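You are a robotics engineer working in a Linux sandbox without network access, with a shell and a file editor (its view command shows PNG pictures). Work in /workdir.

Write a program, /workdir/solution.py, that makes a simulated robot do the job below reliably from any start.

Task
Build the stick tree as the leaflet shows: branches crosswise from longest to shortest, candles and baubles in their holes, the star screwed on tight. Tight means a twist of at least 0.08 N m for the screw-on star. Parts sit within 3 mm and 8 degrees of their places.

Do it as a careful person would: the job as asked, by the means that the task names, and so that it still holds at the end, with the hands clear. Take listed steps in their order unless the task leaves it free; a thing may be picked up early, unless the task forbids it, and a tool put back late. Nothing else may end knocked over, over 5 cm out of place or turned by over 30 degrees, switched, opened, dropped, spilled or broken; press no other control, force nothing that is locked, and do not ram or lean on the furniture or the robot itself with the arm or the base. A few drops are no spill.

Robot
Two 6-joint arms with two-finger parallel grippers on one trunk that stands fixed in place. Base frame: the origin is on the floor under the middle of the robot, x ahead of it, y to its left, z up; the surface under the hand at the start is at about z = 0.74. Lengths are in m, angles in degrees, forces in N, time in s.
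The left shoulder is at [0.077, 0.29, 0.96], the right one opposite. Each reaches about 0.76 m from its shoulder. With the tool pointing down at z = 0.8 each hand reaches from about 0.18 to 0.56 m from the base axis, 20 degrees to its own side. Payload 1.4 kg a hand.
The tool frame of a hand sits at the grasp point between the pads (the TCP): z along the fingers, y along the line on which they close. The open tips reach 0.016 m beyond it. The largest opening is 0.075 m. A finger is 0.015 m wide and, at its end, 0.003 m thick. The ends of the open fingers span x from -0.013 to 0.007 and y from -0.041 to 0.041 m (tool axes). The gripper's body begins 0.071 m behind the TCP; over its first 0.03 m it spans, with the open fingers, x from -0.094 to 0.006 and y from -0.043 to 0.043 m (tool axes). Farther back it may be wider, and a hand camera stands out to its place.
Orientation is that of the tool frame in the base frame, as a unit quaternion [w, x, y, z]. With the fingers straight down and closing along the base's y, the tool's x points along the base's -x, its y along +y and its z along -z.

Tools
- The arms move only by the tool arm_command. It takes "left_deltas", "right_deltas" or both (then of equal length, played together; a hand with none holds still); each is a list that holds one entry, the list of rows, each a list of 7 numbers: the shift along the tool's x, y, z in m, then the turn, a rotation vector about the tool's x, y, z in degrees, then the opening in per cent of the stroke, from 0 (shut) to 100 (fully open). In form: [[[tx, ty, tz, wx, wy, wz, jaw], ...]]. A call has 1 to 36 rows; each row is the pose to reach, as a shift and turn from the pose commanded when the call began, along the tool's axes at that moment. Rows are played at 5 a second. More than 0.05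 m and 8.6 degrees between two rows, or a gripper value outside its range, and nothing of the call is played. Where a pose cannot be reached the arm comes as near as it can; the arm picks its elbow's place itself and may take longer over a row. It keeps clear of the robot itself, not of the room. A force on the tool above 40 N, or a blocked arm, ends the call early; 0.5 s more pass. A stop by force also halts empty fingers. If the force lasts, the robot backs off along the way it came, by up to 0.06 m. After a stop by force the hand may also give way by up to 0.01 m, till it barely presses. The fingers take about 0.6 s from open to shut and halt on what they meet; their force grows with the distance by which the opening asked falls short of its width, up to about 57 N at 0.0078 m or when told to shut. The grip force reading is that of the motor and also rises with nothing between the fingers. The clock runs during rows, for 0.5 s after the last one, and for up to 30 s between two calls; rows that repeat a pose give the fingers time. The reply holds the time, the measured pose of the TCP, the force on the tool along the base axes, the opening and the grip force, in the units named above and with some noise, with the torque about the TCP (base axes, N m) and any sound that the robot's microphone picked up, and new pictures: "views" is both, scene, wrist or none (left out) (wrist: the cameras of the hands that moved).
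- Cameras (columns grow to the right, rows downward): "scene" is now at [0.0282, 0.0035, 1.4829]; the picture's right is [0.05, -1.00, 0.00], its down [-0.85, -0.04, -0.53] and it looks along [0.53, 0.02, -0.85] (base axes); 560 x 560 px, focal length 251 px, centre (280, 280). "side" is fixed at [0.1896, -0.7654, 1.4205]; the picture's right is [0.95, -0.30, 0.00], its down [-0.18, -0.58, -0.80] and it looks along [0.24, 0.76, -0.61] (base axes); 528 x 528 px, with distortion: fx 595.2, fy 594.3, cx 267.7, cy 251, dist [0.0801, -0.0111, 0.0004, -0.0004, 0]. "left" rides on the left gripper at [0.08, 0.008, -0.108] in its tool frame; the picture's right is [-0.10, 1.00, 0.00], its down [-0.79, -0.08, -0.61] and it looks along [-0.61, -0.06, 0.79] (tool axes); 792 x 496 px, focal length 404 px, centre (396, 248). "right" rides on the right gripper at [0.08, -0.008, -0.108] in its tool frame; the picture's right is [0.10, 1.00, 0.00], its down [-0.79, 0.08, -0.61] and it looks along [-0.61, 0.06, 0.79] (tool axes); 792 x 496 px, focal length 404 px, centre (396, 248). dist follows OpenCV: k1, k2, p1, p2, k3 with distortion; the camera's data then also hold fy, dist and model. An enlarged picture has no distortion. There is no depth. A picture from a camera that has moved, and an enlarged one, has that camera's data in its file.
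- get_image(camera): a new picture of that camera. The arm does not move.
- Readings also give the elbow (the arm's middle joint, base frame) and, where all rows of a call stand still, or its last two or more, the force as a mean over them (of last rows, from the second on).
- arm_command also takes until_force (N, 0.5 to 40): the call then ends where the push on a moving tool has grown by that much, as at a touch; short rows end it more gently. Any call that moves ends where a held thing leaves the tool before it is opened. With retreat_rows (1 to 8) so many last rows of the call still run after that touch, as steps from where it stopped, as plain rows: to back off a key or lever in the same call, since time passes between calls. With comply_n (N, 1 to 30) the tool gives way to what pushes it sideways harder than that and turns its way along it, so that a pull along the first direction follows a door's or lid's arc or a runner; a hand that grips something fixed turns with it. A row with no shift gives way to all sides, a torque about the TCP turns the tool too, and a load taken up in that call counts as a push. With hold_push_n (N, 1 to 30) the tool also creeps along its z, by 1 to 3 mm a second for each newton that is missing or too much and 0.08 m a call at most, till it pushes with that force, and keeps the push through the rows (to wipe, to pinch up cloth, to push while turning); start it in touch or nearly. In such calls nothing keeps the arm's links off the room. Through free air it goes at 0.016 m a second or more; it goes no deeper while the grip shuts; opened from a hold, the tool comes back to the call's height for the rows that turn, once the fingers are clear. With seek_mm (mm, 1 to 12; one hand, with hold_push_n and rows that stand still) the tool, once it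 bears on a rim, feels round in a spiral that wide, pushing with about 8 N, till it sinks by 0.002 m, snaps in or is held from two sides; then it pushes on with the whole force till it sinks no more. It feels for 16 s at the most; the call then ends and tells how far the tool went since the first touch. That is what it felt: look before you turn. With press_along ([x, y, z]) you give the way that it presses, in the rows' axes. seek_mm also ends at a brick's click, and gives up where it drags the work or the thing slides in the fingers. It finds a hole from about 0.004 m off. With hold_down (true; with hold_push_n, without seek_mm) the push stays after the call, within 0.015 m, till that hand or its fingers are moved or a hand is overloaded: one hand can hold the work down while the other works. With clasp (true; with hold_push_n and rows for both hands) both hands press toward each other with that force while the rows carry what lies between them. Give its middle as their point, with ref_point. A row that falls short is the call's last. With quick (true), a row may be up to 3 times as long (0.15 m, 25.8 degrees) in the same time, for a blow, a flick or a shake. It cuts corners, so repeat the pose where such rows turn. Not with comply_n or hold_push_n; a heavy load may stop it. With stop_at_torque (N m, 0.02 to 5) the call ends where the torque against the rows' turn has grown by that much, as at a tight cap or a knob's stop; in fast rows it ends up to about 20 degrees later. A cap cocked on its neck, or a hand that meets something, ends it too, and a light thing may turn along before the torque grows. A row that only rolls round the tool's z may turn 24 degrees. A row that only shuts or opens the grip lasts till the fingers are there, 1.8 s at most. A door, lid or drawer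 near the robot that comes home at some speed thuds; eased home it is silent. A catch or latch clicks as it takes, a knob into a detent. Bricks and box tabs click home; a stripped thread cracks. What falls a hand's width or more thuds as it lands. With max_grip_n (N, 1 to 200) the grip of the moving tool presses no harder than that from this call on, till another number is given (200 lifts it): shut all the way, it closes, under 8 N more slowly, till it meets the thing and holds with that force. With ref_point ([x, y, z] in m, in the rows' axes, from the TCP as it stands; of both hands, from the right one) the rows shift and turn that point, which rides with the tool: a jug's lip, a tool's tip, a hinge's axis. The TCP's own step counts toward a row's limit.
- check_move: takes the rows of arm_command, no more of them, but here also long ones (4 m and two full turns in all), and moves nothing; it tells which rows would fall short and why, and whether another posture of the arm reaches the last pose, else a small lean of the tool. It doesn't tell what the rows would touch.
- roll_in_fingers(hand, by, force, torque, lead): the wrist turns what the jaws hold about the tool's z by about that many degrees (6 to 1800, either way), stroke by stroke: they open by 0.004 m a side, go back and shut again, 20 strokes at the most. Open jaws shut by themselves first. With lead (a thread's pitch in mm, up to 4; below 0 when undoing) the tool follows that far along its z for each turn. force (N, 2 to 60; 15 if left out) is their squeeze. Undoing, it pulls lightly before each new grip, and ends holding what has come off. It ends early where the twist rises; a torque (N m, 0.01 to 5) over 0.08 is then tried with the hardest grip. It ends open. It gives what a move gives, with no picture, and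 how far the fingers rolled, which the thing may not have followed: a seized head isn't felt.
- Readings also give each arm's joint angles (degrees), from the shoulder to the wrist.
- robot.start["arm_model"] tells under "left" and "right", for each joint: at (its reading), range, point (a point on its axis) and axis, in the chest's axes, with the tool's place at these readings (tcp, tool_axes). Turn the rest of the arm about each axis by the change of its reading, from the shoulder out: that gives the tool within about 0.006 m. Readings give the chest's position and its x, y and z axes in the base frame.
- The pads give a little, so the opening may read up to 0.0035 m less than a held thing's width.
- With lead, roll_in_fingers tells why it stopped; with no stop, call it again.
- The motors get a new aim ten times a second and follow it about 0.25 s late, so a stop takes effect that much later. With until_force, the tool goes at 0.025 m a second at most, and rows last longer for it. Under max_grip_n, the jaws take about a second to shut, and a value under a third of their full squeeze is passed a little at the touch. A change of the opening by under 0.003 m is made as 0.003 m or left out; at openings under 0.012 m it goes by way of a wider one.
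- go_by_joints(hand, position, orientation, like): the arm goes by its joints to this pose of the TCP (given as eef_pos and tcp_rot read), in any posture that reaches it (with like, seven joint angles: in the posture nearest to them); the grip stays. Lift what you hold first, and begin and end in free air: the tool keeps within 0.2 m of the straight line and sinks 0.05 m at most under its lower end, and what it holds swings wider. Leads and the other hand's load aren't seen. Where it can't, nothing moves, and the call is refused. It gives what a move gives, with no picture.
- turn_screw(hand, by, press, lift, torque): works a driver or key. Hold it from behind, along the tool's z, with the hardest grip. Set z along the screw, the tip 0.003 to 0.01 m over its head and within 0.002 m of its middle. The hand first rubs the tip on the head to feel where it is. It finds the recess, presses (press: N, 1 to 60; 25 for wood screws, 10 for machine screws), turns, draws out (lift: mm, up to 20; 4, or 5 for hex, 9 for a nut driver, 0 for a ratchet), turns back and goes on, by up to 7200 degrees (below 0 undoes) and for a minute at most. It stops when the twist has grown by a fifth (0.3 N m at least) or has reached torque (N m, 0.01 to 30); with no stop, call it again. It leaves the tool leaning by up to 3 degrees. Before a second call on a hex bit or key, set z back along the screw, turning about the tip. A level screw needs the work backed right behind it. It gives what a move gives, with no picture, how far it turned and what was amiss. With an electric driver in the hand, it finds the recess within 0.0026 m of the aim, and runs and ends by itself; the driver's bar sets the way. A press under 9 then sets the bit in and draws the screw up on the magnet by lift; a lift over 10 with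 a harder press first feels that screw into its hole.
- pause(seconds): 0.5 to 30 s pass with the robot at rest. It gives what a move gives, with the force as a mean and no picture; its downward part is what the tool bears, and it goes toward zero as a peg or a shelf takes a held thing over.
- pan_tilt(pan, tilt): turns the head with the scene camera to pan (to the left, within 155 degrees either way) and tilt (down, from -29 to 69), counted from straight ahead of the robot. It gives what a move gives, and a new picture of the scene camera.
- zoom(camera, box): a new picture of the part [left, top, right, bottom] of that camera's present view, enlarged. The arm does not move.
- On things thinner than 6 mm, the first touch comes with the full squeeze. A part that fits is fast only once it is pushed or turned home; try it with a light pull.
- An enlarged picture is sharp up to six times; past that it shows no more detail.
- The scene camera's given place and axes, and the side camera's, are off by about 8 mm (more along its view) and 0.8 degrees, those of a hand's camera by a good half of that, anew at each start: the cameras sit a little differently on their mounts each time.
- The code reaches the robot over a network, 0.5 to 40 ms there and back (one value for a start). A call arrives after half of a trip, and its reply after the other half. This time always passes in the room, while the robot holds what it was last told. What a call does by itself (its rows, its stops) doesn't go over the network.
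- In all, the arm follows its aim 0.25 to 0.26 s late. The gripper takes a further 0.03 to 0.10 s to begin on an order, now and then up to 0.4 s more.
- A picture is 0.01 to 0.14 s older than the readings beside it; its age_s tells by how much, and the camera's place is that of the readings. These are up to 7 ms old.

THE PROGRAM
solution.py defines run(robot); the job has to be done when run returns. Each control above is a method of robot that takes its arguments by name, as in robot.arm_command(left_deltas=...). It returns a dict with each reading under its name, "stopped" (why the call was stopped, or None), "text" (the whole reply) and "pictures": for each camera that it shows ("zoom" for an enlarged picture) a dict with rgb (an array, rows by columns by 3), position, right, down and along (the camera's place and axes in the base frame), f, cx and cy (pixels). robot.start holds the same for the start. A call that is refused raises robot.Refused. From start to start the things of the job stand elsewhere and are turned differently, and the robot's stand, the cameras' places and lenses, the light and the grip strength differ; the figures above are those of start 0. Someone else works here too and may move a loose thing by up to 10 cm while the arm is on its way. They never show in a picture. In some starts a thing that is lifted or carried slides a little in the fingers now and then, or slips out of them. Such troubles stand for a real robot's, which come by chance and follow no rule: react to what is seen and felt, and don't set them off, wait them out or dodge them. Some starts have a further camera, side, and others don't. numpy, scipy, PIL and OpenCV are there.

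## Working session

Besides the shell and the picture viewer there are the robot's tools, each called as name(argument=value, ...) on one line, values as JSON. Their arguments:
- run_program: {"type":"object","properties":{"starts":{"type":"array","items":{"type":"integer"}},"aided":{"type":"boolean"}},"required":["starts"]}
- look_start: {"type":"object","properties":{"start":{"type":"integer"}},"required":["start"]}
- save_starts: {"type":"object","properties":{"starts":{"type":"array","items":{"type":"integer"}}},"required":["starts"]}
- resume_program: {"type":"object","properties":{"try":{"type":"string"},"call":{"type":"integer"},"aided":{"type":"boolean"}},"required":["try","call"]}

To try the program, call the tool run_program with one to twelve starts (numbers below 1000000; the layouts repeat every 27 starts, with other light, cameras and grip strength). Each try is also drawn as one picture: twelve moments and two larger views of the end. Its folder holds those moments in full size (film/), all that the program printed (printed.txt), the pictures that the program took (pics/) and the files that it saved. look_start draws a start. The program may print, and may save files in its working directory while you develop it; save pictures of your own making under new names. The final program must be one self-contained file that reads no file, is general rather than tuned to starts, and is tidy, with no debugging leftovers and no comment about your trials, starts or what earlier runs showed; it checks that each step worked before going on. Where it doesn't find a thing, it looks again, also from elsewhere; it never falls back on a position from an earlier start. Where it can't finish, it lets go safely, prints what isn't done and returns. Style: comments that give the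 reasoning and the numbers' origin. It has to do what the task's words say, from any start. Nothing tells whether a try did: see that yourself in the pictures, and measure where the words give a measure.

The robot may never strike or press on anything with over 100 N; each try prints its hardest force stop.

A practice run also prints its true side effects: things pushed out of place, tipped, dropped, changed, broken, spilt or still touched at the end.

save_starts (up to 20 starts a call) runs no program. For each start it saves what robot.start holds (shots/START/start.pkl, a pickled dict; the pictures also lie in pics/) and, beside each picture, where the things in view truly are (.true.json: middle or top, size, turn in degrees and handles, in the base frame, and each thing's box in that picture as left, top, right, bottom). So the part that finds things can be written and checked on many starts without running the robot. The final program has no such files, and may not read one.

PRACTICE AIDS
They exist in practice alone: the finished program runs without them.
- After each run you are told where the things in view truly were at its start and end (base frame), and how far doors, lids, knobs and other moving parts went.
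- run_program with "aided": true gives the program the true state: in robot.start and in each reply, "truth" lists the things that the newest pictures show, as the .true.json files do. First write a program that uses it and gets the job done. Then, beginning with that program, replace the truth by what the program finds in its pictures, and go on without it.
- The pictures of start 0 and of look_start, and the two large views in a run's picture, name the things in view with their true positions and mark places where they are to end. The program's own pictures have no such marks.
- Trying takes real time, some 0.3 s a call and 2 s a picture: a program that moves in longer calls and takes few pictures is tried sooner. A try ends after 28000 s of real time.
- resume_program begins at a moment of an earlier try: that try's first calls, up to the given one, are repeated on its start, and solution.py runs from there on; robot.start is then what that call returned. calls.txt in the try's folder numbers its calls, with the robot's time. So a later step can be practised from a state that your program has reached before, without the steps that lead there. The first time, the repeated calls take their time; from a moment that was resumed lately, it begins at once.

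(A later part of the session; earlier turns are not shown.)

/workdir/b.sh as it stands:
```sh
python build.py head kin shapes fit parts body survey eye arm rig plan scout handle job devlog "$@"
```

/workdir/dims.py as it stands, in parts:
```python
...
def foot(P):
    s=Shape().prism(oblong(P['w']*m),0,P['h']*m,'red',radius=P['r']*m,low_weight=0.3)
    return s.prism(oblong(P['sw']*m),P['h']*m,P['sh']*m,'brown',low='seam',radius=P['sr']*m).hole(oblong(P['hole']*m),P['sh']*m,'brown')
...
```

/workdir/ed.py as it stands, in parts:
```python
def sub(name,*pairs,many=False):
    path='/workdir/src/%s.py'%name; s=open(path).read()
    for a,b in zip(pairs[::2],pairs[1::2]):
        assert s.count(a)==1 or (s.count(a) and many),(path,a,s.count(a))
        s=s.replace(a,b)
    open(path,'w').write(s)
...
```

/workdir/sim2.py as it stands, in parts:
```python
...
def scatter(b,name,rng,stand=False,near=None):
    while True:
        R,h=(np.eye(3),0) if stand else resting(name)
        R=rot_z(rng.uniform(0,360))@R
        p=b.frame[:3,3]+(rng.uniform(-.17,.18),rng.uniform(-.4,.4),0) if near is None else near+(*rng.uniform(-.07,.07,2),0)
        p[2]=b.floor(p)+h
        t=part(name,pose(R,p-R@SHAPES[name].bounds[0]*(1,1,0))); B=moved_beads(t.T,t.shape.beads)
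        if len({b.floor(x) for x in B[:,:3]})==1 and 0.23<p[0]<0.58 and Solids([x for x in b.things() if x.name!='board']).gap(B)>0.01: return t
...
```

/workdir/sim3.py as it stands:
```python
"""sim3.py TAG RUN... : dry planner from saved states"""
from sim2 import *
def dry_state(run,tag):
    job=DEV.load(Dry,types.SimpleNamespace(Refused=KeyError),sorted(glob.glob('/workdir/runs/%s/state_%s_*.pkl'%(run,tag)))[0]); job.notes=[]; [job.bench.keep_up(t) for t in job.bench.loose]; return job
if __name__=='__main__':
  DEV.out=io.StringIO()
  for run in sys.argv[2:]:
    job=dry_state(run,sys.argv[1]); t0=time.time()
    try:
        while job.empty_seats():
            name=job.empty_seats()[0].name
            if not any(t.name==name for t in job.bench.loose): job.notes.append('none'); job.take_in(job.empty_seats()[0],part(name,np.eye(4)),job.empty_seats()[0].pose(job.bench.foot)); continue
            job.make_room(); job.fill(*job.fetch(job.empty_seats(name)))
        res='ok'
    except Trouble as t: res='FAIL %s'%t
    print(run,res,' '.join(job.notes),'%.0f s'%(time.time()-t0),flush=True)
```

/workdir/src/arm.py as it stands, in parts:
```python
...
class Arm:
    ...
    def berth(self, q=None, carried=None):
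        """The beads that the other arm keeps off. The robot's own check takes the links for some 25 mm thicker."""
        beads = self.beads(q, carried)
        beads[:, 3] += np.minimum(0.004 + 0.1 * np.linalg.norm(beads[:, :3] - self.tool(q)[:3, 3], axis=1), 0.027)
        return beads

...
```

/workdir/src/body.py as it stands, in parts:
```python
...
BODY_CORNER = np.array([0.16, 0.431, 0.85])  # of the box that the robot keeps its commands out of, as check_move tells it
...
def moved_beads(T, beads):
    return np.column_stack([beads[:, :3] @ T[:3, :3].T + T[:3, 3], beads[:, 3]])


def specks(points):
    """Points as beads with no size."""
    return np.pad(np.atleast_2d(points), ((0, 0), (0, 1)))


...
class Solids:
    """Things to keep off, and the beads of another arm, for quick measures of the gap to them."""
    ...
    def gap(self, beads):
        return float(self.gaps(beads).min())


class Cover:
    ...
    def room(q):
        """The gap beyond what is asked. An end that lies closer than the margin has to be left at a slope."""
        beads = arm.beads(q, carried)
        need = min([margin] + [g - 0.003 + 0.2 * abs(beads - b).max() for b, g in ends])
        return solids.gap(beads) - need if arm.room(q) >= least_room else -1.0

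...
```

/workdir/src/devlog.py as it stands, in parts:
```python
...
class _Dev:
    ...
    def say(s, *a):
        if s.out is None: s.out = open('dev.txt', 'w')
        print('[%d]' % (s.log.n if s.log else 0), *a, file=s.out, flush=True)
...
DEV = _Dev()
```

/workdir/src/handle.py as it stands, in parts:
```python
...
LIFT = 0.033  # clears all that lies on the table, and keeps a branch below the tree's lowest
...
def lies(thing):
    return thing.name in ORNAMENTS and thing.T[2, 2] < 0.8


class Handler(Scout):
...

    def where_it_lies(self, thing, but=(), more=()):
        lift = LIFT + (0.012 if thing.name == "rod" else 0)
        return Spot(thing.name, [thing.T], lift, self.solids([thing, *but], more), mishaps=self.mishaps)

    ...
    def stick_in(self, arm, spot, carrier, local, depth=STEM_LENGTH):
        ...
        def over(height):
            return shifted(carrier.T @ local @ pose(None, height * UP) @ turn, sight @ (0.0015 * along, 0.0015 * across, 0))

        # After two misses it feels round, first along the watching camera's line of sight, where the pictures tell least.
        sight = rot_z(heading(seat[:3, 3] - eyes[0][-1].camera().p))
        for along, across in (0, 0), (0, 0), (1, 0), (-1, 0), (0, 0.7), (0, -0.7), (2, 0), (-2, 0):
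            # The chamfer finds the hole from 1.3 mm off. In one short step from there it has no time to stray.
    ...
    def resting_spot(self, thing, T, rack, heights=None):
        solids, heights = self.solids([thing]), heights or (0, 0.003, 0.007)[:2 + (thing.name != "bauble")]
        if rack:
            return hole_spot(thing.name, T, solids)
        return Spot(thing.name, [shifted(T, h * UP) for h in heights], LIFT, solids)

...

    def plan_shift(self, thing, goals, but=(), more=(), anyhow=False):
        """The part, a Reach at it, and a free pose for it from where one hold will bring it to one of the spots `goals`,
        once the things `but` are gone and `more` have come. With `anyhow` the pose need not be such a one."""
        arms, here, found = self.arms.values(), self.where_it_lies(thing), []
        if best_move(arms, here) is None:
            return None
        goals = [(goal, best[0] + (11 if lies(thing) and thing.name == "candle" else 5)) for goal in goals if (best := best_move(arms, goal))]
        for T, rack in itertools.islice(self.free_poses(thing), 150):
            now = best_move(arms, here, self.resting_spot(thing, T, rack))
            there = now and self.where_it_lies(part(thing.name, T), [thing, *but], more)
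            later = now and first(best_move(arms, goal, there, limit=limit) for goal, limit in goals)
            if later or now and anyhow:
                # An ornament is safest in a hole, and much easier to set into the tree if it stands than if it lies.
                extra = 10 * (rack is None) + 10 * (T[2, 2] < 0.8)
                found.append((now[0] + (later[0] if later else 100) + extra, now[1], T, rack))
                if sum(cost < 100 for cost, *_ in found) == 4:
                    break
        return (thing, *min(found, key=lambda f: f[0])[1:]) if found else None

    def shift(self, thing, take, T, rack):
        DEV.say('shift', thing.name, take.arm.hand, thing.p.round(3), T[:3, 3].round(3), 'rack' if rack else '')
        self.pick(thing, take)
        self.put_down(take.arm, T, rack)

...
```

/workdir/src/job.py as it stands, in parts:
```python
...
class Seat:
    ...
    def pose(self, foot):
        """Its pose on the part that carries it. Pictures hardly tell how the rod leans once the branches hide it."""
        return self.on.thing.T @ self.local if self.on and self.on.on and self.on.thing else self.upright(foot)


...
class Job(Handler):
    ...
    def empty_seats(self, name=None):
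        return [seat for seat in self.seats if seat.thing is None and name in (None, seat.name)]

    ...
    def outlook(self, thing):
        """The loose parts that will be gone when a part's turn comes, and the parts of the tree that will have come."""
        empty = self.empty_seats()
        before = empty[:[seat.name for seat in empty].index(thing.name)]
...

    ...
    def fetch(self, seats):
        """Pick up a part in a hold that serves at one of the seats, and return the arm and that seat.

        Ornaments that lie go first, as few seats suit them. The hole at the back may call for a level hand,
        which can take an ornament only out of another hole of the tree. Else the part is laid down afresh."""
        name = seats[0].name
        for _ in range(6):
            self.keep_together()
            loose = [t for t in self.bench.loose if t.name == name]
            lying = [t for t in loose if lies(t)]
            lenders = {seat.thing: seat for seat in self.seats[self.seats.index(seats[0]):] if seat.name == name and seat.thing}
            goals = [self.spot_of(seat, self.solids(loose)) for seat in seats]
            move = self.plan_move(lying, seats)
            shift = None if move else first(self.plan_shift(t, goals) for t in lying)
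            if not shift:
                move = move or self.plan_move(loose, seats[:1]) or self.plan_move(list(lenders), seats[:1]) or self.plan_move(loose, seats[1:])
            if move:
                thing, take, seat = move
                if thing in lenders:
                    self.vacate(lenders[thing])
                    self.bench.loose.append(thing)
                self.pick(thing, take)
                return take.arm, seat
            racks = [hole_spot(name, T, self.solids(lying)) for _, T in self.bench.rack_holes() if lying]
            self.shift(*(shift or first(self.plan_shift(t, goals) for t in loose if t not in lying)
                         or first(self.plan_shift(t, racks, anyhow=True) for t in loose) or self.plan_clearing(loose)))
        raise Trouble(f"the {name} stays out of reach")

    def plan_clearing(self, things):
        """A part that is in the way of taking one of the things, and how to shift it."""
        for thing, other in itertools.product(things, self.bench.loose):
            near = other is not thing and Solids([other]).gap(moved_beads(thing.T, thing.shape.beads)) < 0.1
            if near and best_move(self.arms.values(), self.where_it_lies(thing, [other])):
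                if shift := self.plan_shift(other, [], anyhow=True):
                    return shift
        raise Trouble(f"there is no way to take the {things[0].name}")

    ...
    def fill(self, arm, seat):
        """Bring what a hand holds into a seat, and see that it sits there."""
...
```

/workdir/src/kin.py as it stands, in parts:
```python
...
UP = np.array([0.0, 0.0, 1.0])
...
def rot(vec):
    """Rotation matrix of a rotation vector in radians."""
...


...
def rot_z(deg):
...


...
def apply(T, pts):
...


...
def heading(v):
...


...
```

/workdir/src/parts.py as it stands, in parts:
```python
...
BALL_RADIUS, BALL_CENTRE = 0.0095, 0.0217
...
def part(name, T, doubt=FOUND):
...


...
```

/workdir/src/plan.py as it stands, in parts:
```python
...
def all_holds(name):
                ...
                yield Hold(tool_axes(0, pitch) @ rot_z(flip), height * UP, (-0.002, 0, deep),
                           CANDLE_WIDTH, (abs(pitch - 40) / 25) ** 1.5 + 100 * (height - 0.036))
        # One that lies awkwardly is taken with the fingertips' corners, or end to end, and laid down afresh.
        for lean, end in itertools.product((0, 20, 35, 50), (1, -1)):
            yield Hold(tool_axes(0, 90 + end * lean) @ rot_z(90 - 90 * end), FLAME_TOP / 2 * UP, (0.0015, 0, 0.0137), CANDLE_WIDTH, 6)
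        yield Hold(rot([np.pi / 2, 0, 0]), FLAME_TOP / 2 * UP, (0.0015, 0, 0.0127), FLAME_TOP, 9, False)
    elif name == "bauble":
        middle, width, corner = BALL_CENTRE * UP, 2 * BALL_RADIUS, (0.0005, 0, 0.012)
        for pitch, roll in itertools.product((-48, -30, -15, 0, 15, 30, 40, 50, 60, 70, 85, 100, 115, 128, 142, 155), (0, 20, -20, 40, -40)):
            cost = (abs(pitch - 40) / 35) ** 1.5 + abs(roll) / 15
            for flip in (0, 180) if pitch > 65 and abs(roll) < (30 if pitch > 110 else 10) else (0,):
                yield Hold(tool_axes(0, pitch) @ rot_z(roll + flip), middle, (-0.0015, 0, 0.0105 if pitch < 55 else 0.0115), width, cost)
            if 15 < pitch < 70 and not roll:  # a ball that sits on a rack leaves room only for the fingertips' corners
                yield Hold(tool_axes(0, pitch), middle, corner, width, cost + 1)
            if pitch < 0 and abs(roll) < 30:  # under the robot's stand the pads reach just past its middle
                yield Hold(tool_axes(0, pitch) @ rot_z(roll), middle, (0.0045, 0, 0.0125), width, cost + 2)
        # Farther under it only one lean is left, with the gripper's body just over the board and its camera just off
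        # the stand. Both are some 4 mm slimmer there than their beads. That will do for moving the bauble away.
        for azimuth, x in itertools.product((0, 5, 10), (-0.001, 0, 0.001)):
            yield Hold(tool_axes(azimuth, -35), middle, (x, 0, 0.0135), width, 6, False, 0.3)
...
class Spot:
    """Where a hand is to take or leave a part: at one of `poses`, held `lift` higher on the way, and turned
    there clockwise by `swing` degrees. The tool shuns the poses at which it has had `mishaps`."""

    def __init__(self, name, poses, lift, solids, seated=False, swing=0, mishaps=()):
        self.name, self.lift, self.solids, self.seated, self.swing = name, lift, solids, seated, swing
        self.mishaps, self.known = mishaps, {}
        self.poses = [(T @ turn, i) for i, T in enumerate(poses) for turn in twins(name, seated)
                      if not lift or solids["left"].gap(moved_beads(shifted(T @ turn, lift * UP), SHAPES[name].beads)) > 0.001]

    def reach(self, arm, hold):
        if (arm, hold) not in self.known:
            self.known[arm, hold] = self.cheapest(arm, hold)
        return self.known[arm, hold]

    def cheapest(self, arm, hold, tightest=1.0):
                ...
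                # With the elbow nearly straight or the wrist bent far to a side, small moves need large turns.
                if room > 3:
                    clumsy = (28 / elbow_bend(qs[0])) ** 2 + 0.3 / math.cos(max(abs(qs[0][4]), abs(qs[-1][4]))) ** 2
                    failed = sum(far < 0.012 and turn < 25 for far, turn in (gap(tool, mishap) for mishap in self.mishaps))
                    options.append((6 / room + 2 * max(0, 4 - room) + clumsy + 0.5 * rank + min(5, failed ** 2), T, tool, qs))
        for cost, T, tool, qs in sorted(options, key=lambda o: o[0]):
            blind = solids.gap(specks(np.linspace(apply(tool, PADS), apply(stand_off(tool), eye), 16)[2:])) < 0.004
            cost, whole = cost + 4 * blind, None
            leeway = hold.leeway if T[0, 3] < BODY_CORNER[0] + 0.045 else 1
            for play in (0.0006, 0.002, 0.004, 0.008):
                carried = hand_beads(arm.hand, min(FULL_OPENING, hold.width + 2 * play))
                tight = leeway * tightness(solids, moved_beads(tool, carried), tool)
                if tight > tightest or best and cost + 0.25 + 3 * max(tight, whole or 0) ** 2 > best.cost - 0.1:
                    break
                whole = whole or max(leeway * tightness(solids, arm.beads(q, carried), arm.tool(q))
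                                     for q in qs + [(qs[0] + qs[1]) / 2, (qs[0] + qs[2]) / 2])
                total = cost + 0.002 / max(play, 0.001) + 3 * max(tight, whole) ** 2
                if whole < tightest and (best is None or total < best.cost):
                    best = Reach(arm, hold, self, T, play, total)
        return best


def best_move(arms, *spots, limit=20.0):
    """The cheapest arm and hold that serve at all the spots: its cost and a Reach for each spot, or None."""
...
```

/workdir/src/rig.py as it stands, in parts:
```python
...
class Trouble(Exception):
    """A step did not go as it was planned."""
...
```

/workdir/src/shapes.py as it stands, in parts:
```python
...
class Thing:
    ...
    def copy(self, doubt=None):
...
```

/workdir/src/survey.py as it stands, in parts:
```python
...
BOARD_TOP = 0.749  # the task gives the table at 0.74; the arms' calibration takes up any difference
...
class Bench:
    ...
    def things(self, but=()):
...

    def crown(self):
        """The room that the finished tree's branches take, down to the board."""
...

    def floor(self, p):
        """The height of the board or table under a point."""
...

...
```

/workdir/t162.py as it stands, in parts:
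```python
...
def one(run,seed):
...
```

```bash
cd /workdir && export OMP_NUM_THREADS=1 && cat ed.py && python - <<'E'
from ed import *
sub('src/plan.py','''    there clockwise by `swing` degrees. The tool shuns the poses at which it has had `mishaps`."""

    def __init__(self, name, poses, lift, solids, seated=False, swing=0, mishaps=()):
        self.name, self.lift, self.solids, self.seated, self.swing = name, lift, solids, seated, swing
        self.mishaps, self.known = mishaps, {}''','''    there clockwise by `swing` degrees. The tool shuns the poses at which it has had `mishaps`. Fingers that
    pass the part at 4 mm instead of 8 cost `wary` more."""

    def __init__(self, name, poses, lift, solids, seated=False, swing=0, mishaps=(), wary=0):
        self.name, self.lift, self.solids, self.seated, self.swing = name, lift, solids, seated, swing
        self.mishaps, self.wary, self.known = mishaps, wary, {}''')
sub('src/plan.py','''                total = cost + 0.002 / max(play, 0.001) + 3 * max(tight, whole) ** 2''','''                total = cost + 0.25 + (0.25 + self.wary) * (0.008 / max(play, 0.001) - 1) + 3 * max(tight, whole) ** 2''')
sub('src/handle.py','''    def where_it_lies(self, thing, but=(), more=()):
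        lift = LIFT + (0.012 if thing.name == "rod" else 0)
        return Spot(thing.name, [thing.T], lift, self.solids([thing, *but], more), mishaps=self.mishaps)''','''    def where_it_lies(self, thing, but=(), more=(), wary=5):
        """A bauble that stands with nothing round its stem falls at a touch, so the fingers give it a wide berth."""
        lift, solids = LIFT + (0.012 if thing.name == "rod" else 0), self.solids([thing, *but], more)
        topples = thing.name == "bauble" and not lies(thing) and solids["left"].gap(specks(thing.p + 0.008 * UP)) > 0.004
        return Spot(thing.name, [thing.T], lift, solids, mishaps=self.mishaps, wary=wary * topples)''')
sub('src/handle.py','''self.where_it_lies(thing), []''','''self.where_it_lies(thing, wary=1), []''')
E
(timeout 570 python t162.py 0 0 1 > tmp/o0.txt 2>&1 & timeout 570 python t162.py 1 0 1 > tmp/o1.txt 2>&1; wait); cat tmp/o0.txt tmp/o1.txt
```

```text
def sub(name,*pairs,many=False):
    path='/workdir/src/%s.py'%name; s=open(path).read()
    for a,b in zip(pairs[::2],pairs[1::2]):
        assert s.count(a)==1 or (s.count(a) and many),(path,a,s.count(a))
        s=s.replace(a,b)
    open(path,'w').write(s)
def cut(name,start,end,new):
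    path='/workdir/src/%s.py'%name; s=open(path).read(); a=s.index(start); b=s.index(end,a+1) if end else len(s)
    open(path,'w').write(s[:a]+new+s[b:])
030_start54 ok 4 13:4 NARROW1 NARROW4 6 s
040_start124 ok 4 13:5 NARROW4 8 s
040_start130 ok 4 NARROW4 9 s
030_start35 FAIL there is no way to take the bauble [[-0.078, 0.019, -0.0]] 3  31 s
030_start54 ok 5 13:4 NARROW1 mv:bauble 16 s
040_start124 ok 4 13:5 15:7 NARROW4 12 s
040_start151 ok 4 14:8 13:7 NARROW4 9 s
36 cases picks 154 time 436
030_start34 ok 4 NARROW4 15 s
031_start45 ok 4 13:7 NARROW4 5 s
030_start48 FAIL there is no way to take the bauble [[0.006, 0.131, -0.0]] 3  14 s
031_start70 ok 4 13:7 NARROW4 6 s
040_start119 ok 4 NARROW2 7 s
040_start129 FAIL there is no way to take the bauble [[0.177, -0.198, -0.009]] 3 NARROW2 17 s
34 cases picks 138 time 346Traceback (most recent call last):
  File "<stdin>", line 2, in <module>
  File "/workdir/ed.py", line 2, in sub
    path='/workdir/src/%s.py'%name; s=open(path).read()
                                      ~~~~^^^^^^
FileNotFoundError: [Errno 2] No such file or directory: '/workdir/src/src/plan.py.py'
```

```bash
cd /workdir && export OMP_NUM_THREADS=1 && python - <<'E' &&
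from ed import *
sub('plan','''    there clockwise by `swing` degrees. The tool shuns the poses at which it has had `mishaps`."""

    def __init__(self, name, poses, lift, solids, seated=False, swing=0, mishaps=()):
        self.name, self.lift, self.solids, self.seated, self.swing = name, lift, solids, seated, swing
        self.mishaps, self.known = mishaps, {}''','''    there clockwise by `swing` degrees. The tool shuns the poses at which it has had `mishaps`. Fingers that
    pass the part at 4 mm instead of 8 cost `wary` more."""

    def __init__(self, name, poses, lift, solids, seated=False, swing=0, mishaps=(), wary=0):
        self.name, self.lift, self.solids, self.seated, self.swing = name, lift, solids, seated, swing
        self.mishaps, self.wary, self.known = mishaps, wary, {}''')
sub('plan','''                total = cost + 0.002 / max(play, 0.001) + 3 * max(tight, whole) ** 2''','''                total = cost + 0.25 + (0.25 + self.wary) * (0.008 / max(play, 0.001) - 1) + 3 * max(tight, whole) ** 2''')
sub('handle','''    def where_it_lies(self, thing, but=(), more=()):
        lift = LIFT + (0.012 if thing.name == "rod" else 0)
        return Spot(thing.name, [thing.T], lift, self.solids([thing, *but], more), mishaps=self.mishaps)''','''    def where_it_lies(self, thing, but=(), more=(), wary=5):
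        """A bauble that stands with nothing round its stem falls at a touch, so the fingers give it a wide berth."""
        lift, solids = LIFT + (0.012 if thing.name == "rod" else 0), self.solids([thing, *but], more)
        topples = thing.name == "bauble" and not lies(thing) and solids["left"].gap(specks(thing.p + 0.008 * UP)) > 0.004
        return Spot(thing.name, [thing.T], lift, solids, mishaps=self.mishaps, wary=wary * topples)''')
sub('handle','''self.where_it_lies(thing), []''','''self.where_it_lies(thing, wary=1), []''')
E
(timeout 900 python t162.py 0 0 1 > tmp/o0.txt 2>&1 & timeout 900 python t162.py 1 0 1 > tmp/o1.txt 2>&1; wait); cat tmp/o0.txt tmp/o1.txt
```

```text
040_start124 ok 4 13:5 NARROW4 6 s
030_start35 FAIL there is no way to take the bauble [[-0.078, 0.019, -0.0]] 3  28 s
36 cases picks 155 time 432
030_start48 FAIL there is no way to take the bauble [[0.006, 0.131, -0.0]] 3  13 s
031_start70 ok 4 13:7 NARROW4 6 s
040_start129 FAIL there is no way to take the bauble [[0.177, -0.198, -0.009]] 3  17 s
34 cases picks 138 time 321
```

```bash
cd /workdir && export OMP_NUM_THREADS=1 && cat > t163.py <<'E'
"""t163.py N seed tilt.. : last bauble at random places near the board's far edge / anywhere"""
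from sim3 import *
DEV.out=io.StringIO()
RUNS=['031_start45','031_start73','040_start119','040_start129']
def case(seed,tilt):
    rng=np.random.default_rng(seed); job=dry_state(RUNS[seed%len(RUNS)],'n16'); b=job.bench
    b.loose=[t for t in b.loose if t.name!='bauble']
    while True:
        p=b.frame[:3,3]+(rng.uniform(0.04,.19),rng.uniform(-.4,.4),0); p[2]=b.floor(p)+{0:BALL_CENTRE,75:BALL_RADIUS}.get(tilt,0.009)
        t=part('bauble',pose(rot_z(rng.uniform(0,360))@rot([0,np.radians(tilt),0]),p)@pose(None,-BALL_CENTRE*UP)); B=moved_beads(t.T,t.shape.beads)
        if len({b.floor(x+d) for x in B[:,:3] for d in (0.008,-0.008)})==1 and Solids([x for x in b.things()+b.room[1:] if x.name!='board']+[b.crown()]).gap(B)>0.002: break
    b.loose.append(t); return job,t
if __name__=='__main__':
  for tilt in map(int,sys.argv[3:]):
    out=[]; t0=time.time()
    for seed in range(int(sys.argv[2]),int(sys.argv[2])+int(sys.argv[1])):
        job,t=case(seed,tilt); p=t.p.copy(); h=heading(-t.T[:,2])
        try: job.fill(*job.fetch(job.empty_seats('bauble'))); out.append(str(sum('mv' in n for n in job.notes)))
        except Trouble as e: out.append('X'); print('  fail',seed,str(e)[-22:],p.round(3),(p-job.bench.foot.p).round(3),'stem %.0f'%h,job.notes,'take',bool(best_move(job.arms.values(),job.where_it_lies(t))),flush=True)
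    print(tilt,''.join(out),'%.0f s'%(time.time()-t0),flush=True)
E
(timeout 560 python t163.py 24 0 75 > tmp/o0.txt 2>&1 & timeout 560 python t163.py 16 100 100 > tmp/o1.txt 2>&1; wait); cat tmp/o0.txt tmp/o1.txt
```

```text
  fail 1 way to take the bauble [ 0.687 -0.149  0.744] [ 0.199 -0.16  -0.005] stem -28 [] take False
  fail 10 way to take the bauble [ 0.574 -0.278  0.744] [ 0.168 -0.215 -0.005] stem 118 [] take False
  fail 20 way to take the bauble [ 0.581 -0.107  0.753] [ 0.062 -0.045  0.004] stem -136 [] take False
  fail 21 way to take the bauble [0.648 0.116 0.744] [ 0.16   0.105 -0.005] stem 76 [] take False
75 1X00110011X011001110XX01 130 s
  fail 100 way to take the bauble [ 0.684 -0.005  0.753] [0.166 0.058 0.004] stem -76 [] take False
  fail 101 way to take the bauble [ 0.663 -0.081  0.753] [ 0.175 -0.091  0.004] stem 103 [] take False
  fail 102 way to take the bauble [0.455 0.026 0.762] [0.048 0.088 0.013] stem 117 [] take False
  fail 104 way to take the bauble [0.675 0.071 0.753] [0.157 0.134 0.004] stem -102 [] take False
  fail 109 way to take the bauble [0.568 0.07  0.762] [0.08  0.059 0.013] stem -110 [] take False
100 XXX0X1111X001101 104 s
```

```bash
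cd /workdir && export OMP_NUM_THREADS=1 && cat > t164.py <<'E'
from t163 import *
for a in sys.argv[1:]:
    if a=='real':
        job,t=case(0,100); t.T=pose(rot_z(180)@rot([0,np.radians(100),0]),job.bench.foot.p+(0.147,-0.111,0.0095))@pose(None,-BALL_CENTRE*UP)
    else: job,t=case(int(a),75 if int(a)<100 else 100)
    print(a,(apply(t.T,BALL_CENTRE*UP)-job.bench.foot.p).round(3),job.bench.foot.p.round(2),bool(best_move(job.arms.values(),job.where_it_lies(t)))); why(job,job.where_it_lies(t),2)
E
(python t164.py real 1 10 20 21 > tmp/o0.txt 2>&1 & python t164.py 100 101 102 104 109 > tmp/o1.txt 2>&1; wait); cat tmp/o0.txt tmp/o1.txt | sed 's/  */ /g'
```

```text
real [ 0.147 -0.111 0.009] [ 0.52 -0.06 0.75] False
 right az 15 p 54 ytilt -1 room 62 hc 7.3 rank 0 [12. 2. 27.] g/need 0.51 at0 gap 0.0029 [ 83. -8. -115.] [ 0.523 -0.219 0.771] [ 13. 51. 2. -103. 1. 3.]
 right az 6 p 42 ytilt 29 room 27 hc 0.8 rank 0 [-10. 0. 27.] g/need 0.13 at0 gap 0.0002 [ 3. -12. 14.] [ 0.663 -0.182 0.749] [ 5. 66. 37. -63. 26. -15.]
1 [ 0.18 -0.15 0. ] [0.49 0.01 0.75] False
 right az -3 p 58 ytilt 34 room 53 hc 6.7 rank 0 [ 7. -1. 30.] g/need -4.01 at0 gap -0.0060 [-7. 12. 14.] [ 0.675 -0.131 0.758] [ 8. 65. 11. -111. 12. -34.]
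 right az -2 p 47 ytilt 21 room 40 hc 6.7 rank 0 [ 7. -1. 30.] g/need -4.20 at0 gap -0.0062 [-12. 12. 9.] [ 0.675 -0.132 0.762] [ 10. 62. 24. -85. 6. -23.]
10 [ 0.177 -0.234 0.001] [ 0.41 -0.06 0.75] False
 right az 14 p 57 ytilt 36 room 41 hc 3.5 rank 0 [-11. -1. 25.] g/need -2.97 at0 gap -0.0044 [-12. 12. 9.] [ 0.588 -0.291 0.764] [-16. 49. -8. -96. 46. -3.]
 right az 20 p 57 ytilt 41 room 34 hc 3.1 rank 0 [-11. -1. 26.] g/need -3.21 at0 gap -0.0047 [-12. 12. 9.] [ 0.588 -0.291 0.764] [-17. 57. 10. -73. 53. 8.]
20 [ 0.078 -0.03 0.009] [ 0.52 -0.06 0.75] False
 right az 68 p 50 ytilt 15 room 28 hc 4.5 rank 0 [-10. -1. 16.] g/need -0.30 at0 gap -0.0004 [ 3. -12. 14.] [ 0.605 -0.098 0.75 ] [ 9. 64. 36. -48. 46. 44.]
 right az 81 p 50 ytilt -0 room 38 hc 5.8 rank 0 [-10. -1. 16.] g/need -1.25 at2 gap -0.0053 [-86. 21. -46.] [ 0.576 -0.079 0.893] [ 12. 60. 27. -57. 45. 60.]
21 [0.155 0.085 0. ] [0.49 0.01 0.75] False
 left az -68 p 50 ytilt -0 room 11 hc 5.8 rank 0 [-10. -1. 16.] g/need -3.44 at0 gap -0.0050 [ 3. -12. 14.] [0.632 0.092 0.744] [-11. 75. 54. -55. -39. -44.]
 left az 84 p-39 ytilt-29 room 22 hc 2.2 rank 0 [-12. 0. 21.] g/need -3.93 at0 gap -0.0052 [-2. 12. 9.] [0.632 0.098 0.746] [ -9. 71. 39. -62. -26. 93.]
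100 [ 0.161 0.078 -0. ] [ 0.52 -0.06 0.75] False
 left az -26 p 68 ytilt-52 room 28 hc 2.5 rank 0 [-7. -0. 31.] g/need -3.18 at0 gap -0.0112 [-11. 33. -70.] [0.656 0.101 0.759] [ -13. 81. 36. -105. -40. 38.]
 left az -61 p 54 ytilt -1 room 6 hc 5.3 rank 0 [ 7. -1. 30.] g/need -3.21 at0 gap -0.0054 [ -7. -16. -19.] [0.656 0.026 0.771] [-17. 79. 50. -74. -35. -29.]
101 [ 0.179 -0.112 -0. ] [0.49 0.01 0.75] False
 right az 113 p 59 ytilt-45 room 2 hc 7.3 rank 0 [12. 2. 27.] g/need -0.96 at0 gap -0.0014 [ 3. 12. 14.] [ 0.659 -0.103 0.74 ] [ 3. 69. 33. -61. 55. 115.]
 right az -60 p 30 ytilt 28 room 1 hc 3.6 rank 0 [-11. -1. 18.] g/need -0.99 at0 gap -0.0014 [ 3. -12. 14.] [ 0.658 -0.102 0.74 ] [ 14. 78. 63. -45. -2. -76.]
102 [0.058 0.069 0.009] [ 0.41 -0.06 0.75] False
 left az -93 p 39 ytilt -7 room 38 hc 6.7 rank 0 [-8. 1. 14.] g/need 0.47 at0 gap 0.0007 [ 3. 12. 14.] [0.476 0.008 0.751] [-24. 52. 18. -43. -38. -64.]
 left az -78 p 31 ytilt -5 room 50 hc 5.3 rank 0 [-8. 1. 14.] g/need -0.22 at0 gap -0.0008 [-11. -33. -70.] [0.432 0.034 0.835] [-28. 45. 8. -54. -26. -46.]
104 [ 0.161 0.155 -0. ] [ 0.52 -0.06 0.75] False
 left az -96 p 30 ytilt 29 room 4 hc 2.2 rank 0 [-12. 0. 21.] g/need -0.85 at0 gap -0.0014 [ 2. -16. -19.] [0.652 0.099 0.768] [-24. 73. 52. -50. 7. -74.]
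 left az 84 p-30 ytilt-29 room 22 hc 2.2 rank 0 [-11. 0. 18.] g/need -0.90 at0 gap -0.0016 [-15. 16. -19.] [0.653 0.109 0.768] [-16. 59. 24. -64. 3. 98.]
109 [0.087 0.08 0.009] [0.49 0.01 0.75] False
 left az 92 p-21 ytilt -9 room 9 hc 2.8 rank 0 [-12. -1. 21.] g/need 0.67 at0 gap 0.0010 [-7. 12. 14.] [0.564 0.094 0.752] [-13. 65. 31. -48. -16. 106.]
 left az 73 p-33 ytilt-15 room 9 hc 0.8 rank 0 [-11. 0. 24.] g/need -0.93 at0 gap -0.0040 [-86. -21. -46.] [0.623 0.182 0.77 ] [ -9. 76. 55. -31. -32. 81.]
```

```bash
cd /workdir && export OMP_NUM_THREADS=1 && python - <<'E' &&
from ed import *
sub('plan','''itertools.product((-48, -30, -15, 0,''','''itertools.product((-58, -45, -30, -15, 0,''','''0.0105 if pitch < 55 else 0.0115''','''0.0105 if -20 < pitch < 55 else 0.0115''')
E
cat > t165.py <<'E'
from t162 import *
for run in sys.argv[1:]:
    job=dry_state(run,'n13'); b=job.bench; rng=np.random.default_rng(100+RUNS.index(run)); new=[]
    for t in [t for t in b.loose if t.name=='bauble'][:2]:
        b.loose.remove(t); b.loose.append(scatter(b,'bauble',rng,True,near=np.minimum(t.p,(0.56,1,1)))); new.append(b.loose[-1])
    for t in new:
        if not best_move(job.arms.values(),job.where_it_lies(t,wary=0)):
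            print(run,(t.p-b.foot.p).round(3),b.foot.p.round(2)); why(job,job.where_it_lies(t),3)
E
(python t164.py real > tmp/o0.txt 2>&1; python t163.py 24 0 75 >> tmp/o0.txt 2>&1 & python t165.py 030_start35 030_start48 040_start129 > tmp/o1.txt 2>&1;  python t163.py 16 100 100 >> tmp/o1.txt; wait); cat tmp/o0.txt tmp/o1.txt | sed 's/  */ /g'; grep -h -B3 -A0 "TROUBLE.*\(bauble\|candle\|star\)" runs/03[01]_*/dev.txt runs/040_*/dev.txt | grep TROUBLE | sed 's/.*TROUBLE//' | sort | uniq -c; cat runs/03[38]_*/printed.txt runs/041_*/printed.txt | sort | uniq -c | sort -rn | cut -c1-100
```

```text
real [ 0.147 -0.111 0.009] [ 0.52 -0.06 0.75] True
 right az 17 p 44 ytilt 1 room 48 hc 8.0 rank 0 [13. 2. 25.] g/need 3.31 at2 gap 0.0191 [ 83. -8. -115.] [ 0.529 -0.225 0.828] [ 12. 55. 16. -83. 5. 4.]
 right az 21 p 51 ytilt 15 room 52 hc 8.0 rank 0 [13. 2. 25.] g/need 2.04 at0 gap 0.0118 [ 83. -8. -115.] [ 0.532 -0.239 0.78 ] [ 7. 55. 13. -90. 21. -2.]
 fail 1 way to take the bauble [ 0.687 -0.149 0.744] [ 0.199 -0.16 -0.005] stem -28 [] take False
 fail 4 way to take the bauble [0.581 0.009 0.753] [0.063 0.072 0.004] stem -44 [] take False
 fail 10 way to take the bauble [ 0.574 -0.278 0.744] [ 0.168 -0.215 -0.005] stem 118 [] take False
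 fail 20 way to take the bauble [ 0.581 -0.107 0.753] [ 0.062 -0.045 0.004] stem -136 [] take False
 fail 21 way to take the bauble [0.648 0.116 0.744] [ 0.16 0.105 -0.005] stem 76 [] take False
75 1X00X10011X011001110XX01 129 s
030_start35 [-0.078 0.019 -0. ] [ 0.39 -0.06 0.75]
 right az 90 p-30 ytilt-19 room 23 hc 5.5 rank 0 [ 5. 1. 32.] g/need 0.81 at0 gap 0.0047 [ 83. -8. -115.] [ 0.27 -0.068 0.915] [ 62. 50. 11. -25. -27. 20.]
 right az 75 p-30 ytilt-19 room 10 hc 5.5 rank 0 [ 5. 1. 32.] g/need 0.80 at2 gap 0.0011 [ 3. -14. -10.] [ 0.317 -0.039 0.828] [ 59. 58. 26. -12. -23. 8.]
 right az 92 p-15 ytilt -5 room 25 hc 5.3 rank 0 [ 7. -2. 33.] g/need 0.61 at0 gap 0.0031 [ 30. -4. -118.] [ 0.302 -0.035 0.903] [ 56. 46. 10. -27. -12. 34.]
030_start48 [ 0.006 0.131 -0. ] [ 0.4 -0.1 0.75]
040_start129 [ 0.177 -0.198 -0.009] [ 0.39 -0.1 0.75]
 right az -0 p 50 ytilt-15 room 59 hc 1.5 rank 0 [-9. -1. 27.] g/need -0.29 at0 gap -0.0004 [-7. 12. 14.] [ 0.578 -0.29 0.76 ] [ 7. 34. -26. -108. -16. 6.]
 right az 24 p 60 ytilt-34 room 37 hc 3.1 rank 0 [-11. -1. 26.] g/need -0.31 at0 gap -0.0004 [ -2. -12. 14.] [ 0.578 -0.311 0.767] [ 4. 46. -33. -139. -2. 39.]
 right az 2 p 50 ytilt 0 room 56 hc 0.2 rank 0 [-9. 0. 27.] g/need -0.46 at0 gap -0.0007 [ -7. -12. 14.] [ 0.579 -0.314 0.764] [ -1. 33. -29. -111. 2. 1.]
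 fail 100 way to take the bauble [ 0.684 -0.005 0.753] [0.166 0.058 0.004] stem -76 [] take False
 fail 101 way to take the bauble [ 0.663 -0.081 0.753] [ 0.175 -0.091 0.004] stem 103 [] take False
 fail 102 way to take the bauble [0.455 0.026 0.762] [0.048 0.088 0.013] stem 117 [] take False
 fail 104 way to take the bauble [0.675 0.071 0.753] [0.157 0.134 0.004] stem -102 [] take False
 fail 109 way to take the bauble [0.568 0.07 0.762] [0.08 0.059 0.013] stem -110 [] take False
100 XXX0X1111X001101 105 s
      2  the bauble does not find its hole
      1  the bauble does not show in its place
      4  the bauble has slid in the fingers
      8  the bauble is not to be seen
      5  the bauble is not where it was
     11  the bauble sits badly in the fingers
      1  the candle sits badly in the fingers
      1  the fingers missed the bauble
      2  the star is not to be seen
      2  the star is not where it was
      1  the star sits badly in the fingers
      3  the star slipped out of the fingers
      9  there is no way to take the bauble
      7  there is no way to take the star
     31 The tree is built, and the star is tight.
     22 Trouble: there is no way to take the bauble.
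     11 Trouble: the rod is not to be seen.
     11 Trouble: the bauble is not where it was.
      9 Trouble: the bauble lies otherwise than it seemed.
      7 Trouble: there is no way to take the rod.
      5 Trouble: the bauble has slid in the fingers.
      4 Trouble: the bauble sits badly in the fingers.
      3 Trouble: the fingers missed the bauble.
      3 Trouble: the branch 1 stays out of reach.
      3 Trouble: an arm fell short.
      2 Trouble: the star slipped out of the fingers.
      2 Trouble: the star is not where it was.
      2 Trouble: the branch 4 slipped out of the fingers.
      2 Trouble: the branch 3 is not where it was.
      2 Trouble: the branch 1 slipped out of the fingers.
      2 Stopped, because there is no way to take the bauble. Not done: bauble in its place, star in 
      2 Stopped, because the rod is not to be seen. Not done: rod in its place, branch 1 in its plac
      1 Trouble: the star does not sit in its place.
      1 Trouble: the branch 7 sits badly in the fingers.
      1 Trouble: the branch 6 slipped out of the fingers.
      1 Trouble: the branch 3 slipped out of the fingers.
      1 Trouble: the branch 1 is not where it was.
      1 Trouble: the bauble does not find its hole.
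      1 Trouble: no free way for the right arm.
      1 Trouble: a straight way is out of the right arm's reach.
      1 Trouble: a straight way is out of the left arm's reach.
      1 Stopped, because the bauble lies otherwise than it seemed. Not done: bauble in its place, ba
```

```bash
cd /workdir && grep -n "^def find_way" -A62 src/*.py | cut -d- -f3-
```

```text
src/body.py:112:def find_way(arm, carried, goal, solids, margin, tries, rng):
    """Joint angles from the arm's own to the goal whose straight links keep `margin` from the solids, or None.
    Two trees grow toward each other, from near the direct line outward; then corners are cut."""
    start = arm.q
    ends = [(beads, solids.gap(beads)) for beads in (arm.beads(start, carried), arm.beads(goal, carried))]
    least_room = min(4, arm.room(start) - 0.4, arm.room(goal) - 0.4)

    def room(q):
        """The gap beyond what is asked. An end that lies closer than the margin has to be left at a slope."""
        beads = arm.beads(q, carried)
        need = min([margin] + [g - 0.003 + 0.2 * abs(beads - b).max() for b, g in ends])
        return solids.gap(beads) - need if arm.room(q) >= least_room else -1.0

    def reach(a, b):
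        """The share of the way from a to b that is free."""
        length, s = max(abs(b - a) @ (0.6, 0.6, 0.5, 0.3, 0.25, 0.15), 1e-6), 0.0
        step = 0.004
        while s < 1:
            ahead = min(1.0, s + step / length)
            spare = room(a + ahead * (b - a))
            if spare < 0:
                return s
            s, step = ahead, max(0.006, spare)
        return 1.0

    def escape(q):
        """Out of a tight place, as under a branch, the tool does best to go straight and mostly level."""
        ways, gaps = [[q]], [solids.gap(arm.beads(q, carried))]
        for attempt in range(tries // 2):
            way = ways[rng.integers(len(ways)) if attempt % 2 else np.argmax(gaps)]
            aim = arm.solve(shifted(arm.tool(way[-1]), 0.04 * rng.normal(size=3) * (1, 1, 2 * rng.random() ** 2)))
            if max(gaps) < margin + 0.025 and aim is not None and reach(way[-1], aim) == 1:
                ways.append(way + [aim])
                gaps.append(solids.gap(arm.beads(aim, carried)))
        return ways[np.argmax(gaps)]

    if reach(start, goal) == 1:
        return [start, goal]
    trees = [[escape(start)], [escape(goal)]]
    for attempt in range(tries):
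        aim = start + rng.random() * (goal - start) + rng.normal(size=6) * min(0.15 + attempt / 150, 0.9)
        aim[1] -= 0.1
        ways = []
        for tree in trees if attempt % 2 else trees[::-1]:
            near = min(tree, key=lambda way: abs(way[-1] - aim).sum())
            share = reach(near[-1], aim)
            if share < 0.15:
                break
            aim = near[-1] + (share if share == 1 else 0.8 * share) * (aim - near[-1])
            tree.append(near + [aim])
            ways.append(tree[-1])
        if len(ways) == 2 and np.allclose(ways[0][-1], ways[1][-1]):
            first, second = ways if attempt % 2 else ways[::-1]
            way = first + second[-2::-1]
            for _ in range(40):
                i, j = np.sort(rng.integers(0, len(way) - 1, 2))
                a, b = (way[k] + rng.choice([0, rng.random(), 1]) * (way[k + 1] - way[k]) for k in (i, j))
                if i < j and reach(a, b) == 1:
                    way = way[:i + 1] + [a, b] + way[j + 1:]
                    way = [q for k, q in enumerate(way) if k == 0 or abs(q - way[k - 1]).max() > 1e-9]
            return way
    return None
```

```bash
cd /workdir && export OMP_NUM_THREADS=1 && python - <<'E' &&
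from ed import *
sub('plan','''(-58, -45, -30,''','''(-58, -48, -30,''')
sub('plan','''    pass the part at 4 mm instead of 8 cost `wary` more."""

    def __init__(self, name, poses, lift, solids, seated=False, swing=0, mishaps=(), wary=0):''','''    pass the part at 4 mm instead of 8 cost `wary` more. The hand needs the share `leeway` of its usual room."""

    def __init__(self, name, poses, lift, solids, seated=False, swing=0, mishaps=(), wary=0, leeway=1.0):''',
'''self.mishaps, self.wary, self.known = mishaps, wary, {}''','''self.mishaps, self.wary, self.leeway, self.known = mishaps, wary, leeway, {}''',
'''leeway = hold.leeway if T[0, 3] < BODY_CORNER[0] + 0.045 else 1''','''leeway = min(self.leeway, hold.leeway if T[0, 3] < BODY_CORNER[0] + 0.045 else 1)''')
sub('handle','''def where_it_lies(self, thing, but=(), more=(), wary=5):''','''def where_it_lies(self, thing, but=(), more=(), wary=5, leeway=1.0):''',
'''lift, solids = LIFT + (0.012 if thing.name == "rod" else 0), self''','''lift, solids = LIFT + 0.012 if thing.name == "rod" else leeway * LIFT, self''',
'''mishaps=self.mishaps, wary=wary * topples)''','''mishaps=self.mishaps, wary=wary * topples, leeway=leeway)''',
'''more=(), anyhow=False):''','''more=(), anyhow=False, leeway=1.0):''',
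'''self.where_it_lies(thing, wary=1), []''','''self.where_it_lies(thing, wary=1, leeway=leeway), []''')
sub('job','''        """A part that is in the way of taking one of the things, and how to shift it."""''','''        """A part that is in the way of taking one of the things, and how to shift it. If there is none, one of
        the things is shifted with less room round the hand than is safe from a touch."""''',
'''                    return shift
        raise Trouble(f"there is no way''','''                    return shift
        for leeway, thing in itertools.product((0.6, 0.3), things):
            if shift := self.plan_shift(thing, goals, anyhow=True, leeway=leeway):
                return shift
        raise Trouble(f"there is no way''','def plan_clearing(self, things):','def plan_clearing(self, things, goals):','self.plan_clearing(loose)','self.plan_clearing(loose, goals)')
E
(python t163.py 24 0 75 > tmp/o0.txt 2>&1 & python t163.py 16 100 100 > tmp/o1.txt 2>&1; python -c "
from t162 import *
for r in ('030_start35','030_start48','040_start129'): print(one(r,1))" >> tmp/o1.txt 2>&1; wait); cat tmp/o0.txt tmp/o1.txt | sed 's/  */ /g'
```

```text
 fail 1 way to take the bauble [ 0.687 -0.149 0.744] [ 0.199 -0.16 -0.005] stem -28 [] take False
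 fail 10 way to take the bauble [ 0.574 -0.278 0.744] [ 0.168 -0.215 -0.005] stem 118 [] take False
 fail 20 way to take the bauble [ 0.581 -0.107 0.753] [ 0.062 -0.045 0.004] stem -136 [] take False
 fail 21 way to take the bauble [0.648 0.116 0.744] [ 0.16 0.105 -0.005] stem 76 [] take False
75 1X00110011X011001110XX01 132 s
 fail 100 way to take the bauble [ 0.684 -0.005 0.753] [0.166 0.058 0.004] stem -76 [] take False
 fail 104 way to take the bauble [0.675 0.071 0.753] [0.157 0.134 0.004] stem -102 [] take False
100 X120X11111001101 129 s
('030_start35', 'ok', 5, ['mv:baubleR'], 40.76160764694214)
('030_start48', 'ok', 5, ['mv:baubleR'], 21.129573822021484)
('040_start129', 'FAIL there is no way to take the bauble [[0.177, -0.198, -0.009]]', 3, [], 17.616603136062622)
```

```bash
cd /workdir && export OMP_NUM_THREADS=1 && cat src/xd.py | head -30; cat > src/xg.py <<'E'
class Planted(Job):
    planted = None
    def plain(self):
        return np.linalg.norm(self.bench.frame[:2, 3] - (0.5, -0.05)) < 0.04
    def plant(self):
        arms, foot, rng = self.arms.values(), self.bench.foot, np.random.default_rng(int(self.bench.foot.p[0] * 1e6))
        baubles = [t for t in self.bench.loose if t.name == 'bauble' and not lies(t)]
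        gone, come = self.outlook(baubles[0])
        for _ in range(150):
            T = pose(None, (*(foot.p[:2] + rng.uniform((-.14, -.15), (.11, .15))), BOARD_TOP)); probe = part('bauble', T)
            if Solids([t for t in self.bench.things() if t.name != 'board']).gap(moved_beads(T, probe.shape.beads)) < 0.012: continue
            if best_move(arms, self.where_it_lies(probe, gone, come, wary=1)): continue
            if not best_move(arms, self.where_it_lies(probe, gone, come, wary=1, leeway=0.3), limit=16): continue
            for thing in baubles:
                now = best_move(arms, self.where_it_lies(thing), self.resting_spot(thing, T, None))
                if now:
                    DEV.say('PLANT', (T[:3, 3] - foot.p).round(3)); print('plant', (T[:3, 3] - foot.p).round(3))
                    self.planted = T[:3, 3]
                    return self.shift(thing, now[1], T, None)
    def make_room(self):
        if self.planted is None:
            self.planted = np.zeros(3)
            if not self.plain(): self.plant()
        for t in self.bench.loose:
            if t.name == 'bauble' and np.linalg.norm(t.p - self.planted) < 0.01: self.safe[t] = t.T
        super().make_room()
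    def next_step(self, troubles):
        return len(self.empty_seats()) == 1 or super().next_step(troubles)
_run = run
def run(robot):
    _run(robot, Planted)
E
python - <<'E'
from ed import *
sub('job','''            if shift := self.plan_shift(thing, goals, anyhow=True, leeway=leeway):
''','''            if shift := self.plan_shift(thing, goals, anyhow=True, leeway=leeway):
                DEV.say('LEEWAY', leeway, 'cost %.1f' % shift[1].cost, 'play', shift[1].play, shift[1].hold.T[:3, 1:3].T.round(2).tolist())
''')
E
cat > t166.py <<'E'
from sim3 import *
DEV.out=io.StringIO()
Job0=Job; Job=Dry; run=None
exec(open('src/xg.py').read())
for r in sys.argv[1:]:
    job=dry_state(r,'awake'); job.__class__=Planted; t0=time.time(); job.make_room(); print(r,job.notes,time.time()-t0)
E
(python t166.py 040_start128 040_start130 > tmp/o0.txt 2>&1 & python t166.py 040_start119 040_start132 > tmp/o1.txt 2>&1; wait); cat tmp/o0.txt tmp/o1.txt; sh b.sh xa xg
```

```text
class Clumsy(Job):
    """dev only: lets one ornament fall, to practise the recovery"""
    count = None
    def pick(s, thing, reach):
        Job.pick(s, thing, reach)
        if s.count is None:
            s.count = Counter(); r = np.random.default_rng(int(abs(s.robot.start['left_eef_pos'][0] * 1e4) + abs(s.robot.start['right_eef_pos'][1] * 1e6) + s.robot.start['pictures']['scene']['f'] * 10))
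            s.what = (('candle', 'candle', 'bauble')[r.integers(3)], int(r.integers(1, 5))); s.aside = r.uniform(-1, 1, 3) * (0.03, 0.03, 0) * (r.random() < 0.7)
        s.count[thing.name] += 1
        if (thing.name, s.count[thing.name]) == s.what:
            DEV.say('INJECT', s.what, s.aside); arm = reach.arm
            s.line(arm, shifted(arm.tool(), s.aside * (thing.name == 'candle') + 0.005 * UP), 0.007)
            s.set_jaw(arm, 0.03, 0.03, 0.03, 0.03, 0, 0, 0, 0)
_run = run
def run(robot): _run(robot, Clumsy)
plant [-0.019  0.084  0.   ]
040_start128 ['mv:bauble', 'mv:star'] 8.692350625991821
plant [-0.016  0.098  0.   ]
040_start130 ['mv:bauble', 'mv:baubleR'] 10.513659715652466
plant [-0.094  0.003  0.   ]
040_start119 ['mv:bauble', 'mv:b2'] 31.869433164596558
plant [ 0.087 -0.014  0.   ]
040_start132 ['mv:bauble', 'mv:b3'] 12.272876024246216
```

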